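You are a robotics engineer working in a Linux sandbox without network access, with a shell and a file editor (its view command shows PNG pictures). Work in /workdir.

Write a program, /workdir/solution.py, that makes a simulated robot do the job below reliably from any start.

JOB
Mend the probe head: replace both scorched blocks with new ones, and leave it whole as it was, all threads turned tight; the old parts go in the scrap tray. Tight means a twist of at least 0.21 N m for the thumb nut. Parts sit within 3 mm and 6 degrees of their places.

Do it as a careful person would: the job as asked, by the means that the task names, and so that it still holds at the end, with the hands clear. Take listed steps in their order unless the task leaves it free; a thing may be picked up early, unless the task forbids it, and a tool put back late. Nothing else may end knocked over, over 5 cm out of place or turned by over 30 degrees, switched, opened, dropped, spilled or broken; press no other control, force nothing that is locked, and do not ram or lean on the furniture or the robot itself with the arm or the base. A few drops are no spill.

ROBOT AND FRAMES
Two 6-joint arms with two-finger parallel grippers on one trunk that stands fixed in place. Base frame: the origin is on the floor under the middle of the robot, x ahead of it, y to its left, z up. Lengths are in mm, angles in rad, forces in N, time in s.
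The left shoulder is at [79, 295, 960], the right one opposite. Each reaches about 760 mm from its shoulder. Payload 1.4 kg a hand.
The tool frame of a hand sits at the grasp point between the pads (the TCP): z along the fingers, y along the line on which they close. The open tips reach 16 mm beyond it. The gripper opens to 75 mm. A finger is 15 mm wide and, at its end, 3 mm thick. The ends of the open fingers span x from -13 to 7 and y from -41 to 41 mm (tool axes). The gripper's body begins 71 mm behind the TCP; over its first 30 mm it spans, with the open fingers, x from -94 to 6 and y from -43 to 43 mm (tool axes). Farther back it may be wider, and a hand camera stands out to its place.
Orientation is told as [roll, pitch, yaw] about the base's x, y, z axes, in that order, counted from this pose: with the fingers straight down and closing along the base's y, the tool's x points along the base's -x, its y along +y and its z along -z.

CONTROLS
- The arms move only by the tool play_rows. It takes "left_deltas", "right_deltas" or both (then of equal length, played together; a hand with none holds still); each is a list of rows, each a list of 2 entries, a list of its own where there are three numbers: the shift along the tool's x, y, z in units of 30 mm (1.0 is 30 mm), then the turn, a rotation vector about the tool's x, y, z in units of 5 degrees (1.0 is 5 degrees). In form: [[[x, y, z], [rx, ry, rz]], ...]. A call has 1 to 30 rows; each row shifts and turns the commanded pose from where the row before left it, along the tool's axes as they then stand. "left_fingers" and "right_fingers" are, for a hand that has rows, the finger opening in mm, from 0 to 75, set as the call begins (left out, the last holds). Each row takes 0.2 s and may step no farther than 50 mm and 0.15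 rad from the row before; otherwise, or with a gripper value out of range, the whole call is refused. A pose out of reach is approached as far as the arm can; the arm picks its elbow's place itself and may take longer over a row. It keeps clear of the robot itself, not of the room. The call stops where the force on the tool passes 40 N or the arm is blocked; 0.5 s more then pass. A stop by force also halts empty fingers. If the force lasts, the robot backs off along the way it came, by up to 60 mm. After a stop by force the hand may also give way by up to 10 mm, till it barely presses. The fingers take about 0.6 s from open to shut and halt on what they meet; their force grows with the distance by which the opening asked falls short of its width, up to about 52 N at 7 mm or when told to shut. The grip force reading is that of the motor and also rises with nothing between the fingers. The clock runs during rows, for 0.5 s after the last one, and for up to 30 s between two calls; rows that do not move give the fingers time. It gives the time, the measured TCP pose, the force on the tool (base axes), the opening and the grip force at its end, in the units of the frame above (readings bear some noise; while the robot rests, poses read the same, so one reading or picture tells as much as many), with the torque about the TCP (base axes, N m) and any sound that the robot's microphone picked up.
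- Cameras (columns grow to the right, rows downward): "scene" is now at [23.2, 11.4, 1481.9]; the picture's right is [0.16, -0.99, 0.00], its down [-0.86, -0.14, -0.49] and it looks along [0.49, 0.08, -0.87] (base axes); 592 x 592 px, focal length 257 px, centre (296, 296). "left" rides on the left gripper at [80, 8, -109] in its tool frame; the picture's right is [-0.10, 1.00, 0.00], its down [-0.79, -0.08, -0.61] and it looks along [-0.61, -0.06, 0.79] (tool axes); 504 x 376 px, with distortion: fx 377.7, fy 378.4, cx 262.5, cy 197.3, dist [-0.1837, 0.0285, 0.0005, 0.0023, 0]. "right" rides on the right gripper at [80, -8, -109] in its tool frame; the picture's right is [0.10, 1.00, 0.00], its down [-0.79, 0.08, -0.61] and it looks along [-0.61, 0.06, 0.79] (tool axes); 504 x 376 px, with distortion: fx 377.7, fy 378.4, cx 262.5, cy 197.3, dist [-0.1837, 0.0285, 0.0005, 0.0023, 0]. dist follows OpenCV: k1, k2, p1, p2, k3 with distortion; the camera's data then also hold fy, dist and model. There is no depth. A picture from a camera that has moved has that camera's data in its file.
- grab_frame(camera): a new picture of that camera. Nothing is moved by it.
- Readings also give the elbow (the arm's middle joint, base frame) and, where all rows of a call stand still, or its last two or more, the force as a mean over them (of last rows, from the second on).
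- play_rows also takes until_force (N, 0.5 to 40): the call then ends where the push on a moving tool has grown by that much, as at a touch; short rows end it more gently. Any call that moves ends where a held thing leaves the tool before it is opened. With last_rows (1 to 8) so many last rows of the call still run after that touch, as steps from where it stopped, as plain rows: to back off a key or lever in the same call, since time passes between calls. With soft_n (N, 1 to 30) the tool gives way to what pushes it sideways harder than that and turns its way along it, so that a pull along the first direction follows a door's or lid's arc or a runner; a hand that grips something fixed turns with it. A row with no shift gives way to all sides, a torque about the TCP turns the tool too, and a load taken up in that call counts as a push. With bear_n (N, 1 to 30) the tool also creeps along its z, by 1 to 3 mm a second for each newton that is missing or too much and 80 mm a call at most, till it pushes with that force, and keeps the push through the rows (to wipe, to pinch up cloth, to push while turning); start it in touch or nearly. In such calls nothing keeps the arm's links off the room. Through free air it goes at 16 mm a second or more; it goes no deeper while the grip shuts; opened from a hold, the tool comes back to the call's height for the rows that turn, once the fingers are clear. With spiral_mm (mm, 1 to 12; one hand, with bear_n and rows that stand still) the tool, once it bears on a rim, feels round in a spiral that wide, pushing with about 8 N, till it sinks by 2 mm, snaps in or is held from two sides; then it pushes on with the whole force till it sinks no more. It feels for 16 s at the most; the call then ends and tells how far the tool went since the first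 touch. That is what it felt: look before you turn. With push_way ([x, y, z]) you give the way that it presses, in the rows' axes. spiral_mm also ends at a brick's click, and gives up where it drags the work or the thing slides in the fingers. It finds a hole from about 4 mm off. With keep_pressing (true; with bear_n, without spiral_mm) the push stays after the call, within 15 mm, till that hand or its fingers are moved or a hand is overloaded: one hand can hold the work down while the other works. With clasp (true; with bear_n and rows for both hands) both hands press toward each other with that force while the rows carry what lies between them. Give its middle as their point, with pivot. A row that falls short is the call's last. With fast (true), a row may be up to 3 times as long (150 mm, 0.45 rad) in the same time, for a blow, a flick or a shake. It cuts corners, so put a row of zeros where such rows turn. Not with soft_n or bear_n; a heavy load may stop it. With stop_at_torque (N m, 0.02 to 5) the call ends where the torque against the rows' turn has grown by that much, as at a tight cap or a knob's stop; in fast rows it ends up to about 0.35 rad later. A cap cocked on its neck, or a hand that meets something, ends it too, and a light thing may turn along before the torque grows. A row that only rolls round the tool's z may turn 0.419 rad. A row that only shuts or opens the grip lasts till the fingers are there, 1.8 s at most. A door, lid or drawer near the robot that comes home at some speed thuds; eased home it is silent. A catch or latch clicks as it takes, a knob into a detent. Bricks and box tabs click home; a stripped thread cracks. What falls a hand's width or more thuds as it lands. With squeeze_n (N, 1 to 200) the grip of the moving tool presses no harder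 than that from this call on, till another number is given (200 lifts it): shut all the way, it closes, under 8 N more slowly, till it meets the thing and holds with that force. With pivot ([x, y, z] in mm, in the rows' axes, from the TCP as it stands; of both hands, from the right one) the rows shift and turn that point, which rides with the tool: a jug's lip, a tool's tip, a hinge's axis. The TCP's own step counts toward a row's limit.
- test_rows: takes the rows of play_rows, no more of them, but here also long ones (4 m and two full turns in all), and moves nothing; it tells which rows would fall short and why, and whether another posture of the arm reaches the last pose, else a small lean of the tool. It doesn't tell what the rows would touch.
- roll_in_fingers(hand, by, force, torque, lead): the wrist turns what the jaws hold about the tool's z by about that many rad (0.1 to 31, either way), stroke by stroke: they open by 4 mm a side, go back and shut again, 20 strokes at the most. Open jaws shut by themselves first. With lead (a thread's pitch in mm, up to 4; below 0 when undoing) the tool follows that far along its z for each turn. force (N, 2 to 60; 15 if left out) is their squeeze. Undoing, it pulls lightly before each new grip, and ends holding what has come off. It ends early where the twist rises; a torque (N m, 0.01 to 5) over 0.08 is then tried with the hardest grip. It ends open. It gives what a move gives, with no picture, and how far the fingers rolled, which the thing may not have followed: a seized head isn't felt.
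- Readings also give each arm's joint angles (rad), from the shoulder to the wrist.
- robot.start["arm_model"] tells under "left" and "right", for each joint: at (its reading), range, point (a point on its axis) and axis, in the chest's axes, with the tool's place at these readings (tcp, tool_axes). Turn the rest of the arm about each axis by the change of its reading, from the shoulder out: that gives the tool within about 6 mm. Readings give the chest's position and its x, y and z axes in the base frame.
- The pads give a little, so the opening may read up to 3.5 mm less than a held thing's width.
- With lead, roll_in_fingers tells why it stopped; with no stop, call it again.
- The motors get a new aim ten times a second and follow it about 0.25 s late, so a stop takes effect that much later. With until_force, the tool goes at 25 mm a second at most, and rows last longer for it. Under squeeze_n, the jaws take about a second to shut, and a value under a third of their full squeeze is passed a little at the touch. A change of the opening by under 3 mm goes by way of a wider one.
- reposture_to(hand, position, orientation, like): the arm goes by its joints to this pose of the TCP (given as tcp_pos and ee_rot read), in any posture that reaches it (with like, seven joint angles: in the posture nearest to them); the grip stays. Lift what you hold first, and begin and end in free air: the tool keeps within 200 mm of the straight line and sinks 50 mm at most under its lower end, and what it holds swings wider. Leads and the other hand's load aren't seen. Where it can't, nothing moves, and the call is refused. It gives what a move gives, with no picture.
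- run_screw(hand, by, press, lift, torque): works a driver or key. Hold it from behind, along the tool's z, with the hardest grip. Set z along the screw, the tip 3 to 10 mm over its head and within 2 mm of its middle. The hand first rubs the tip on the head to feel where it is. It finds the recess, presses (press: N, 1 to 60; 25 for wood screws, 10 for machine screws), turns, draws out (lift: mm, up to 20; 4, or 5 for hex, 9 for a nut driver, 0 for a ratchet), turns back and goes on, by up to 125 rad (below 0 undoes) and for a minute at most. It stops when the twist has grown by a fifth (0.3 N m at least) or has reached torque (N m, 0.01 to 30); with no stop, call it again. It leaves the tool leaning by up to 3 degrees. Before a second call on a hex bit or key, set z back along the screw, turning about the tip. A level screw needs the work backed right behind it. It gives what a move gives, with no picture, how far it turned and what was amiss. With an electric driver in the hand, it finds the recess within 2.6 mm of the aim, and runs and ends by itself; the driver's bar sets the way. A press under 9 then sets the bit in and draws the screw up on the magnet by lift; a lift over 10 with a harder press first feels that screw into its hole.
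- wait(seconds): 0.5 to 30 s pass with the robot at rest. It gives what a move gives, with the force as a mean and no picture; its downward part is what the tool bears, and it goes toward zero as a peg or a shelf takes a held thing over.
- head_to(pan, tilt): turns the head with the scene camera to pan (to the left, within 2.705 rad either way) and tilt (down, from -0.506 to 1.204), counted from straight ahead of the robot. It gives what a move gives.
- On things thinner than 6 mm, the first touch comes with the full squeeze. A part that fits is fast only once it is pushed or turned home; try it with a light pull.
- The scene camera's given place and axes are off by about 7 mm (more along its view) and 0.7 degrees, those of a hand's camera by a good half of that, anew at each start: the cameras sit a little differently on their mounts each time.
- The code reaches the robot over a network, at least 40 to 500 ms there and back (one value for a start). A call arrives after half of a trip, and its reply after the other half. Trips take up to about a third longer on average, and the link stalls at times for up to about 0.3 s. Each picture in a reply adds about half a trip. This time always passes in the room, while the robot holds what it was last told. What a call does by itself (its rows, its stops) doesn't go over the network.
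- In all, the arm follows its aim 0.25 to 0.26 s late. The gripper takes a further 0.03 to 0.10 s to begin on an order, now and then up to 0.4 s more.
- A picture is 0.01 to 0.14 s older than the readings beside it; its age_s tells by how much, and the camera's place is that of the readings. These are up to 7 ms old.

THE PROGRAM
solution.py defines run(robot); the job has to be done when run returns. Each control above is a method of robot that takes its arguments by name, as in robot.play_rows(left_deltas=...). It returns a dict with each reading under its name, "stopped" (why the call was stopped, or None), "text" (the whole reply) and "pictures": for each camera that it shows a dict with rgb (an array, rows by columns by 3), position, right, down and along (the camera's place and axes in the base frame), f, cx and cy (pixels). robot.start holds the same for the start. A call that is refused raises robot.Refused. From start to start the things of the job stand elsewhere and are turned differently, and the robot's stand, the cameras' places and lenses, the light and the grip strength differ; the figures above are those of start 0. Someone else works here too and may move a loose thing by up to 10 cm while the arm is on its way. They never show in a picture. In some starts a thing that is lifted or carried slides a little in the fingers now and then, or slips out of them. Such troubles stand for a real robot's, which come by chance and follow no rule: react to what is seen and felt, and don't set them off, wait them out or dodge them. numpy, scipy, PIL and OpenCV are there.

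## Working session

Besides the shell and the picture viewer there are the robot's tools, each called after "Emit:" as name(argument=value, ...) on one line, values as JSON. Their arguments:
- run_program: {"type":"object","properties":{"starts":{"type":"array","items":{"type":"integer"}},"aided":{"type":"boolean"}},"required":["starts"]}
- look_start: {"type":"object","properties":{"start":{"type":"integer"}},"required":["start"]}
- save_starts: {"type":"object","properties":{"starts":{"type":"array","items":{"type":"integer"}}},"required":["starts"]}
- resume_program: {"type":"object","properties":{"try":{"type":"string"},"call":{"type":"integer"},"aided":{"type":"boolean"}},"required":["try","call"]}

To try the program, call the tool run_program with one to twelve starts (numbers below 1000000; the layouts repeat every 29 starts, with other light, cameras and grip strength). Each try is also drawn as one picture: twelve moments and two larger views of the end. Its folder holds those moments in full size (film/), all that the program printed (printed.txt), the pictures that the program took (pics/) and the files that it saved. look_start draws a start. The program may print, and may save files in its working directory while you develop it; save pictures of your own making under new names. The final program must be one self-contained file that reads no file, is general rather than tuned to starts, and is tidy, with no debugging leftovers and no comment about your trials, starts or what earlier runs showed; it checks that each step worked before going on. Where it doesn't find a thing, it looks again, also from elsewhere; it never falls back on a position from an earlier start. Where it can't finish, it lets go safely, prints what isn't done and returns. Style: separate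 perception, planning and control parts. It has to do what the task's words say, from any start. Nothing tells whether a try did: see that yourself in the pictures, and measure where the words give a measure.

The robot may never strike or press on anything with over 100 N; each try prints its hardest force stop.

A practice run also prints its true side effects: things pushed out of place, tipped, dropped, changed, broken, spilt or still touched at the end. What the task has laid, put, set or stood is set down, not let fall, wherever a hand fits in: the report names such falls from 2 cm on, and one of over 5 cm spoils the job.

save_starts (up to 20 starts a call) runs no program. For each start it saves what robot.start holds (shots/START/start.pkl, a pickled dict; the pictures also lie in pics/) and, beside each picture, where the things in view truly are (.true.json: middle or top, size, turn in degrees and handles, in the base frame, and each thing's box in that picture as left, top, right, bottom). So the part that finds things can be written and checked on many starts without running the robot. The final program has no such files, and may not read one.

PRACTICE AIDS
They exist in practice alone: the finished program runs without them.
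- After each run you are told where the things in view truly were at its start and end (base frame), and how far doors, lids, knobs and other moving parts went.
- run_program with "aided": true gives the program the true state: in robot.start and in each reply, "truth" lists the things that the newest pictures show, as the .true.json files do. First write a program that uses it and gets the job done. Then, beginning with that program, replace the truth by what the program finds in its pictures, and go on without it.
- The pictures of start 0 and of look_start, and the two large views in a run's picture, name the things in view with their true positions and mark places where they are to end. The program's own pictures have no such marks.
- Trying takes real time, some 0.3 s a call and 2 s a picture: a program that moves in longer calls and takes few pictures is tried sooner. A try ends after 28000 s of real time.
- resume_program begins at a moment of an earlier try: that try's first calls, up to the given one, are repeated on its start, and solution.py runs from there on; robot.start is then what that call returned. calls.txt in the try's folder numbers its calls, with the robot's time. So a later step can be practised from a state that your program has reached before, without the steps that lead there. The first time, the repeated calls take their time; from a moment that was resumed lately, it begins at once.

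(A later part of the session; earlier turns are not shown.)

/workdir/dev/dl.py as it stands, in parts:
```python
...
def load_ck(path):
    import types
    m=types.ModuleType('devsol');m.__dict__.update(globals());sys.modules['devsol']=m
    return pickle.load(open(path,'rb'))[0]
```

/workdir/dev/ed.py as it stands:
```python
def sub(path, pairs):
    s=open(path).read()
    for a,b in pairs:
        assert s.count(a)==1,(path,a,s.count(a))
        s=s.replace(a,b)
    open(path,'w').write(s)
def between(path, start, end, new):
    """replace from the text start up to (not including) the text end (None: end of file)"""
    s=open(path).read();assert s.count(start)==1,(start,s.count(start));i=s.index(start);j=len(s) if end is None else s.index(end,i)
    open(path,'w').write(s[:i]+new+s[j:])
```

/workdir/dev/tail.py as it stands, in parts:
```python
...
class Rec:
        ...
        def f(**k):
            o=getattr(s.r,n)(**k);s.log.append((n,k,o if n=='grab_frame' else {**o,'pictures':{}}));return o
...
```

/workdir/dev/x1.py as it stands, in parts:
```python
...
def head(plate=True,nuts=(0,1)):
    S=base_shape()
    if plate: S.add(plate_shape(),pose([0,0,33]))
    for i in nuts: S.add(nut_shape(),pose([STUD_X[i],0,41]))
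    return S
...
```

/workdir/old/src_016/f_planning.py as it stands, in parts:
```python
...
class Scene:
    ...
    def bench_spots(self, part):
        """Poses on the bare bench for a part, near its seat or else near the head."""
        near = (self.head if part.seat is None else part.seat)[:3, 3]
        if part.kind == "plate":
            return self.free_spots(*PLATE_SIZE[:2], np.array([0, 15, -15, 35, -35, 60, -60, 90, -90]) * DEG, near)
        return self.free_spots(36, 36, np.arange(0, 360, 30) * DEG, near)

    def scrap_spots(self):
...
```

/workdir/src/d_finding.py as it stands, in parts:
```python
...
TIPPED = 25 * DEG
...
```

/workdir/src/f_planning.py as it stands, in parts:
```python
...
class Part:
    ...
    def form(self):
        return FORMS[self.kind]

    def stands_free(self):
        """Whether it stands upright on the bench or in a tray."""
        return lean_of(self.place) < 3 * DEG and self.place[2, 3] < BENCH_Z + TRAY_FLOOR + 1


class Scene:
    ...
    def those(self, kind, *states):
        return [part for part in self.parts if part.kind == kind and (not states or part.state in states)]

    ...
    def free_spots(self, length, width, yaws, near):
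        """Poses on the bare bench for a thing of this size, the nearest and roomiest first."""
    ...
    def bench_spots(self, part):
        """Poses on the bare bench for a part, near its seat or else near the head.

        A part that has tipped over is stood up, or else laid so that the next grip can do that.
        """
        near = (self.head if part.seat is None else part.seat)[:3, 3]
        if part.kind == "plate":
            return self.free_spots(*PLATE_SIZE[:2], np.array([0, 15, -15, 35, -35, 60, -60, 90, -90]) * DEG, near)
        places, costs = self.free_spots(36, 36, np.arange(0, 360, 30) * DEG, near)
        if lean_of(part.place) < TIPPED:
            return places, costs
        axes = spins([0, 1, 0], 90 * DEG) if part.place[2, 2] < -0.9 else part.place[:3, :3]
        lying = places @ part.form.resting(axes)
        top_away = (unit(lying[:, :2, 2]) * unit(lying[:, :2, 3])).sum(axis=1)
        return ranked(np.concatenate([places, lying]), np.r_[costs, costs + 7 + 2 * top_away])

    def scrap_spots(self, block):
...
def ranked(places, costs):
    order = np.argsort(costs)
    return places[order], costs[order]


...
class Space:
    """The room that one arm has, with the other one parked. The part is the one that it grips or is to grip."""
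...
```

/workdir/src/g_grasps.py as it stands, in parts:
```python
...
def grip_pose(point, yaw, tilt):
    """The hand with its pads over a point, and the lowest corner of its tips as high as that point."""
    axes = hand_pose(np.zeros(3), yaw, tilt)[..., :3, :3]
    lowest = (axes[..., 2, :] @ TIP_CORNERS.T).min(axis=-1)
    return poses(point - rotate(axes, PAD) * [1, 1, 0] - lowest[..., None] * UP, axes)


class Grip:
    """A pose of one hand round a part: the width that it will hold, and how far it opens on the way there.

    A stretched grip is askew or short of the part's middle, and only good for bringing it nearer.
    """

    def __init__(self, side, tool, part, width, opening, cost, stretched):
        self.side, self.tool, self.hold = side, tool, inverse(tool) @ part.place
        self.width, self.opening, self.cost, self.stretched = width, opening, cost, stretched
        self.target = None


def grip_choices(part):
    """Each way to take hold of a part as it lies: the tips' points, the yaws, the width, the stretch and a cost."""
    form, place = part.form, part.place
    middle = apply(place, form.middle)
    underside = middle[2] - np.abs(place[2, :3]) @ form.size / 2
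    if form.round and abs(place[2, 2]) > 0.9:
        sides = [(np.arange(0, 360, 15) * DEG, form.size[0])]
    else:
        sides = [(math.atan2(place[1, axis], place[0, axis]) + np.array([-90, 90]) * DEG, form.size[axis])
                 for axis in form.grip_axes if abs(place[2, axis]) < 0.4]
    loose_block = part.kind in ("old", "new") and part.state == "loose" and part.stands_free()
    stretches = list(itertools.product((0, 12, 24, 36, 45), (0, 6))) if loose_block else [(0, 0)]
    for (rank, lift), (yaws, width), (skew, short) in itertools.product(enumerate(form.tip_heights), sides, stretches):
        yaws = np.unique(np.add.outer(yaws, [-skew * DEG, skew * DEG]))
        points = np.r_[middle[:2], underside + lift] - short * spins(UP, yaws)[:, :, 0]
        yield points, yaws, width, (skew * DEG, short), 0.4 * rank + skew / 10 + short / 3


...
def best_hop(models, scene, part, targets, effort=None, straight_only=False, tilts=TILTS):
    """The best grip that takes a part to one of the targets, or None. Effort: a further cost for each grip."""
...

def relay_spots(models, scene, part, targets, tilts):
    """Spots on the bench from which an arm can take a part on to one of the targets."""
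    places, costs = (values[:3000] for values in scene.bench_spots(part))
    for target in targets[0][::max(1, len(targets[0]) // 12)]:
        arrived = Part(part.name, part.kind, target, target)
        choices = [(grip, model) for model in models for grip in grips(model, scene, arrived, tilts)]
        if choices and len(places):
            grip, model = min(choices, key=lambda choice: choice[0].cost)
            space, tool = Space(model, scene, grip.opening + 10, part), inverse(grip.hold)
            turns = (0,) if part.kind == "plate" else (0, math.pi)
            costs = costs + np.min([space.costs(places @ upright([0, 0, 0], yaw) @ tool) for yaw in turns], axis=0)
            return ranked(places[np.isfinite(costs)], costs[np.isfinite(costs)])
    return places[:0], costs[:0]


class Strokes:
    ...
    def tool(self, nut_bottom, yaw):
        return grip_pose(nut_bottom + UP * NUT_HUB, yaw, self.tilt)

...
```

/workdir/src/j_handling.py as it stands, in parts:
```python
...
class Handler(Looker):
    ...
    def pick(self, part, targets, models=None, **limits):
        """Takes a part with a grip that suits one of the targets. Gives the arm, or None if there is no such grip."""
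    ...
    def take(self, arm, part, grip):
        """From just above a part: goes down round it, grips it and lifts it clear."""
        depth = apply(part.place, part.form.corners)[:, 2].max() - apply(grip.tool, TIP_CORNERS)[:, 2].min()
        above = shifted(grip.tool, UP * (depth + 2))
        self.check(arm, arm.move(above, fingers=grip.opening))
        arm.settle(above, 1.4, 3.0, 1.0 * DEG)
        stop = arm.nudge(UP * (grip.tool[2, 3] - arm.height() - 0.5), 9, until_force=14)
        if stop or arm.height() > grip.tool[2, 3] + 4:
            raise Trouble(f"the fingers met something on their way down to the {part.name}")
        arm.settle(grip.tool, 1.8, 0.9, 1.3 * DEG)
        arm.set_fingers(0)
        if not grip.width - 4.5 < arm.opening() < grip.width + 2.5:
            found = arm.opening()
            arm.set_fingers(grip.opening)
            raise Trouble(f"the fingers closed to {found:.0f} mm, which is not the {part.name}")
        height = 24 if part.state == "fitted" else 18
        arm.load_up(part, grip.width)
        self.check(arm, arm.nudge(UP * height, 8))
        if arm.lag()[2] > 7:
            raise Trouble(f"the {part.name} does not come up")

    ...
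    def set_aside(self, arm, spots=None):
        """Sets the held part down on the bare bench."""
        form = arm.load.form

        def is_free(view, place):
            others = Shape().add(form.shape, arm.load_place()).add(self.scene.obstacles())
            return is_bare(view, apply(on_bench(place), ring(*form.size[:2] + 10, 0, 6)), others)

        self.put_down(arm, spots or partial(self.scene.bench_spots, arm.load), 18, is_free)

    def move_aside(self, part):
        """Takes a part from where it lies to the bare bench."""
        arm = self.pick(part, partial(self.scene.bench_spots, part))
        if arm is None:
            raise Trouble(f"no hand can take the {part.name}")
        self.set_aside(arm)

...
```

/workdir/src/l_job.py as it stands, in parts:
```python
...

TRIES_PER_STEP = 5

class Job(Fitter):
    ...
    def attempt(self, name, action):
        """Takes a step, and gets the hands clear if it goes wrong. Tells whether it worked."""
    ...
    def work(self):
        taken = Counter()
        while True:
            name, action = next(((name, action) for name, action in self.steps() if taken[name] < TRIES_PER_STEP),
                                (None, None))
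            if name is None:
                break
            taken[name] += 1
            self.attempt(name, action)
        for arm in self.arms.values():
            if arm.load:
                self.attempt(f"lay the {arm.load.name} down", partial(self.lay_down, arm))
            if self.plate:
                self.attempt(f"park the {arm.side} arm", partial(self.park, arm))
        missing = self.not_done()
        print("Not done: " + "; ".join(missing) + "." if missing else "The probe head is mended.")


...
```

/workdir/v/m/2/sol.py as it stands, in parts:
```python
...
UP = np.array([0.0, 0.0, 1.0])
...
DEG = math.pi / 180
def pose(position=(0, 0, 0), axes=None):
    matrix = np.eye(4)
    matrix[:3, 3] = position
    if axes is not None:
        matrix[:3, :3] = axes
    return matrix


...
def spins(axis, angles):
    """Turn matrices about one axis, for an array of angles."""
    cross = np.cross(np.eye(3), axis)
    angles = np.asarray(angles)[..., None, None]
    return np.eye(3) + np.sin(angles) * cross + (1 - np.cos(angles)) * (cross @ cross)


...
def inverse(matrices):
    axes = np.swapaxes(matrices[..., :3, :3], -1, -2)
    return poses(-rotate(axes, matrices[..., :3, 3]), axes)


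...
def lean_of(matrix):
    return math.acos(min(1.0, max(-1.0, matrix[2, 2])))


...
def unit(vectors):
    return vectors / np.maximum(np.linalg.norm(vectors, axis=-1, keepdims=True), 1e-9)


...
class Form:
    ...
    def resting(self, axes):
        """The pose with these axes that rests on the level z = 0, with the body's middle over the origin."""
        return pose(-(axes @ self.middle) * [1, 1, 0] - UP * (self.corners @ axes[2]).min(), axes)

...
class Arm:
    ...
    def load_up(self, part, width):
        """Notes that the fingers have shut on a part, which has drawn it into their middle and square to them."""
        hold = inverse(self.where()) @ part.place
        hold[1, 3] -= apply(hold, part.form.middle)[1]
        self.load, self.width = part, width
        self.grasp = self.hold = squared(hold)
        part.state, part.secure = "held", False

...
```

View /workdir/v/a.png

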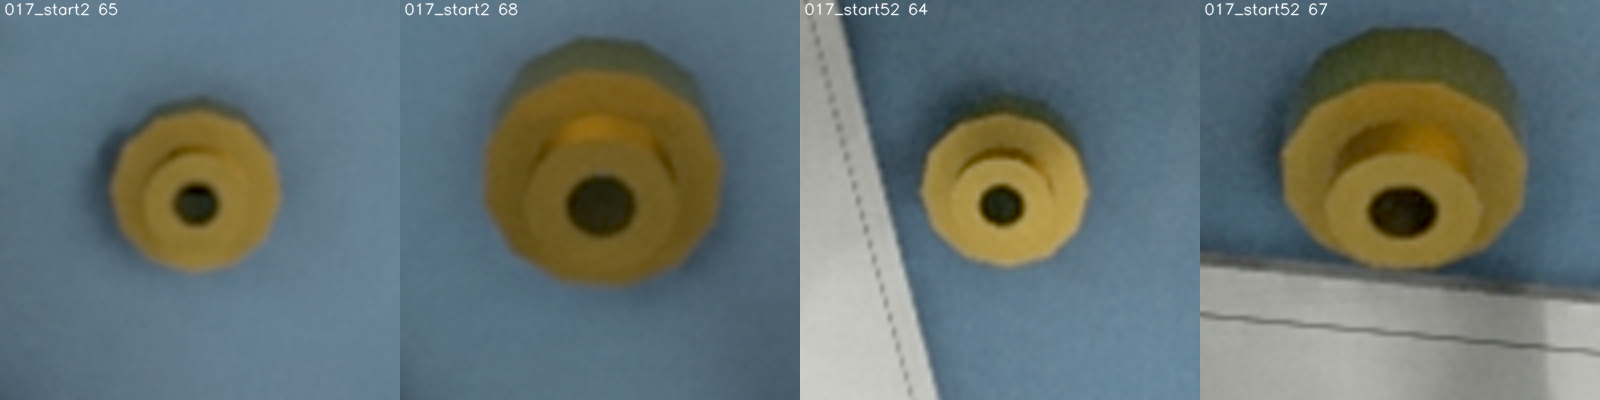

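```bash
cd /workdir && PYTHONPATH=dev python - <<'EOF'
from ed import *
sub('src/f_planning.py',[
('''        """Poses on the bare bench for a part, near its seat or else near the head.

        A part that has tipped over is stood up, or else laid so that the next grip can do that.
        """
''','''        """Upright poses on the bare bench for a part, near its seat or else near the head."""
'''),
('''        places, costs = self.free_spots(36, 36, np.arange(0, 360, 30) * DEG, near)
        if lean_of(part.place) < TIPPED:
            return places, costs
        axes = spins([0, 1, 0], 90 * DEG) if part.place[2, 2] < -0.9 else part.place[:3, :3]
        lying = places @ part.form.resting(axes)
        top_away = (unit(lying[:, :2, 2]) * unit(lying[:, :2, 3])).sum(axis=1)
        return ranked(np.concatenate([places, lying]), np.r_[costs, costs + 7 + 2 * top_away])
''','''        return self.free_spots(36, 36, np.arange(0, 360, 30) * DEG, near)
'''),
('''    def stands_free(self):''','''    def is_round_from_above(self):
        return self.form.round and abs(self.place[2, 2]) > 0.9

    def stands_free(self):'''),
])
sub('src/g_grasps.py',[
('''class Grip:''','''def hold_in(tool, part):
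    """A part's pose in the tool's frame. If it is round from above, its x is taken the way that the fingers lean."""
    place = part.place
    if part.is_round_from_above():
        ahead, top = np.cross(tool[:3, 1], UP), UP * np.sign(place[2, 2])
        ahead *= -1 if ahead @ tool[:3, 2] < -1e-6 else 1
        place = pose(place[:3, 3], np.column_stack([ahead, np.cross(top, ahead), top]))
    return inverse(tool) @ place


class Grip:'''),
('self.side, self.tool, self.hold = side, tool, inverse(tool) @ part.place','self.side, self.tool, self.hold = side, tool, hold_in(tool, part)'),
('    if form.round and abs(place[2, 2]) > 0.9:\n        sides','    if part.is_round_from_above():\n        sides'),
('''def relay_spots(''','''def aside_spots(models, scene, part):
    """Spots on the bench for a part. One that has tipped over is stood up, or else laid so that the next grip can."""
    places, costs = scene.bench_spots(part)
    if lean_of(part.place) < TIPPED:
        return places, costs
    rest = part.form.resting(spins([0, 1, 0], 90 * DEG) if part.place[2, 2] < -0.9 else part.place[:3, :3])
    lying, tilt = places[:3000] @ rest, lean_of(rest) / 2
    tips, yaws = places[:3000, :3, 3] + UP * 3.5, np.arctan2(-lying[:, 1, 2], -lying[:, 0, 2])
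    onward = np.min([Space(model, scene, 45, part).costs(tools) for model in models
                     for tools in (grip_pose(tips, yaws, tilt), grip_pose(tips, yaws + math.pi, -tilt))], axis=0)
    places, costs = np.concatenate([places, lying]), np.r_[costs, costs[:3000] + onward + 5]
    return ranked(places[np.isfinite(costs)], costs[np.isfinite(costs)])


def relay_spots('''),
])
sub('src/j_handling.py',[
('spots or partial(self.scene.bench_spots, arm.load)','spots or partial(aside_spots, self.models, self.scene, arm.load)'),
('arm = self.pick(part, partial(self.scene.bench_spots, part))','arm = self.pick(part, partial(aside_spots, self.models, self.scene, part))'),
('''        arm.load_up(part, grip.width)
''','''        part.place = grip.tool @ grip.hold
        arm.load_up(part, grip.width)
'''),
])
sub('src/l_job.py',[
('TRIES_PER_STEP = 5','# A step is given up once it has been taken this often; a failure counts twice.\nTRIES_PER_STEP = 10'),
('''            taken[name] += 1
            self.attempt(name, action)
''','''            taken[name] += 1 if self.attempt(name, action) else 2
'''),
])
EOF
cat > dev/b_tmp.py <<'EOF'
from dl import *
def gs(g):
    T=g.target@inverse(g.hold);f=lambda T:f"yaw{math.degrees(math.atan2(-T[0,1],T[1,1])):.0f} tilt{math.degrees(math.asin(np.cross(T[:3,1],UP)@T[:3,2])):.0f} at {T[:3,3].round()}"
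    return f"{g.side} c{g.cost:.1f} {f(g.tool)} -> {f(T)} lean {lean_of(g.target)/DEG:.0f}"
for ck in('017_start2/ck_68','017_start52/ck_67'):
    J=load_ck(f'/workdir/runs/{ck}.pkl');S=J.scene;p=S.those('nut')[0]
    for i in range(3):
        t=time.time();g=best_hop(J.models,S,p,aside_spots(J.models,S,p));print(g and gs(g),round(time.time()-t,1))
        if g is None: break
        p.place=g.target
        if p.stands_free(): break
EOF
cd dev; python b_tmp.py
```

```text
left c1.9 yaw-0 tilt46 at [411. 120. 740.] -> yaw60 tilt-44 at [423. 211. 742.] lean 90 3.0
left c1.9 yaw60 tilt46 at [412. 192. 740.] -> yaw-150 tilt-44 at [388. 136. 739.] lean 0 2.4
right c3.0 yaw75 tilt50 at [ 411. -371.  743.] -> yaw-90 tilt-40 at [ 393. -442.  743.] lean 90 0.6
right c2.6 yaw-90 tilt46 at [ 393. -416.  744.] -> yaw-90 tilt-44 at [ 393. -374.  739.] lean 0 0.8
```

```bash
cd /workdir && grep -n "STEP\|TROUBLE" runs/017_start16/trace.txt | cut -c1-120;  grep -n "STEP\|TROUBLE" runs/017_start34/trace.txt | cut -c1-120
```

```text
1:STEP find the probe head and the trays from call 0 t 0.0
4:STEP unscrew the left thumb nut from call 5 t 10.0
68:STEP unscrew the right thumb nut from call 70 t 150.0
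127:STEP take the guard plate off from call 130 t 286.2
146:STEP find the scorched blocks from call 149 t 311.9
149:STEP scrap the block from socket 1 from call 152 t 315.4
172:STEP scrap the block from socket 3 from call 173 t 340.9
194:STEP find the spare blocks from call 193 t 366.5
198:STEP fit the spare block 1 from call 196 t 372.4
209:TROUBLE the fingers closed to 36 mm, which is not the spare block 1
211:STEP fit the spare block 1 from call 206 t 387.1
224:TROUBLE the fingers closed to 35 mm, which is not the spare block 1
226:STEP fit the spare block 1 from call 218 t 403.1
255:TROUBLE no grip on the spare block 1 could be settled on
257:STEP fit the spare block 1 from call 240 t 434.4
316:STEP fit the spare block 2 from call 296 t 506.4
364:STEP put the guard plate back from call 342 t 568.5
397:STEP screw the left thumb nut on tight from call 374 t 604.4
468:STEP screw the right thumb nut on tight from call 444 t 745.0
540:STEP park the left arm from call 515 t 888.7
541:STEP park the right arm from call 515 t 888.7
1:STEP find the probe head and the trays from call 0 t 0.0
4:STEP unscrew the left thumb nut from call 5 t 9.7
68:STEP unscrew the right thumb nut from call 70 t 156.0
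133:STEP take the guard plate off from call 136 t 301.9
151:STEP find the scorched blocks from call 154 t 329.7
154:STEP scrap the block from socket 1 from call 157 t 333.3
178:STEP scrap the block from socket 3 from call 179 t 364.4
190:TROUBLE there is no place to set the block from socket 3 down
192:STEP set the block from socket 3 down from call 191 t 389.9
204:STEP scrap the block from socket 3 from call 202 t 405.9
216:TROUBLE there is no place to set the block from socket 3 down
218:STEP set the block from socket 3 down from call 213 t 427.1
229:STEP scrap the block from socket 3 from call 223 t 441.3
253:STEP find the spare blocks from call 244 t 471.9
257:STEP fit the spare block 1 from call 247 t 478.0
297:STEP fit the spare block 2 from call 285 t 537.2
350:STEP put the guard plate back from call 336 t 607.2
393:STEP screw the left thumb nut on tight from call 378 t 664.7
468:STEP screw the right thumb nut on tight from call 452 t 811.4
544:STEP park the left arm from call 527 t 966.1
545:STEP park the right arm from call 527 t 966.1
```

```bash
cd /workdir; ls; wc -l src/*.py; ls runs | tail -20
```

```text
dev
old
pics
runs
shots
solution.py
src
start0
v
   120 src/a_geometry.py
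   303 src/b_vision.py
   171 src/c_models.py
   295 src/d_finding.py
   143 src/e_kinematics.py
   288 src/f_planning.py
   184 src/g_grasps.py
   189 src/h_arm.py
   233 src/i_looking.py
   234 src/j_handling.py
   165 src/k_nuts.py
   155 src/l_job.py
  2480 total
012_start3
012_start4
012_start5
012_start6
012_start7
012_start8
013_start0
013_start2
013_start23
013_start8
014_start0
015_start0
016_start0
016_start14
016_start16
016_start2
017_start16
017_start2
017_start34
017_start52
```

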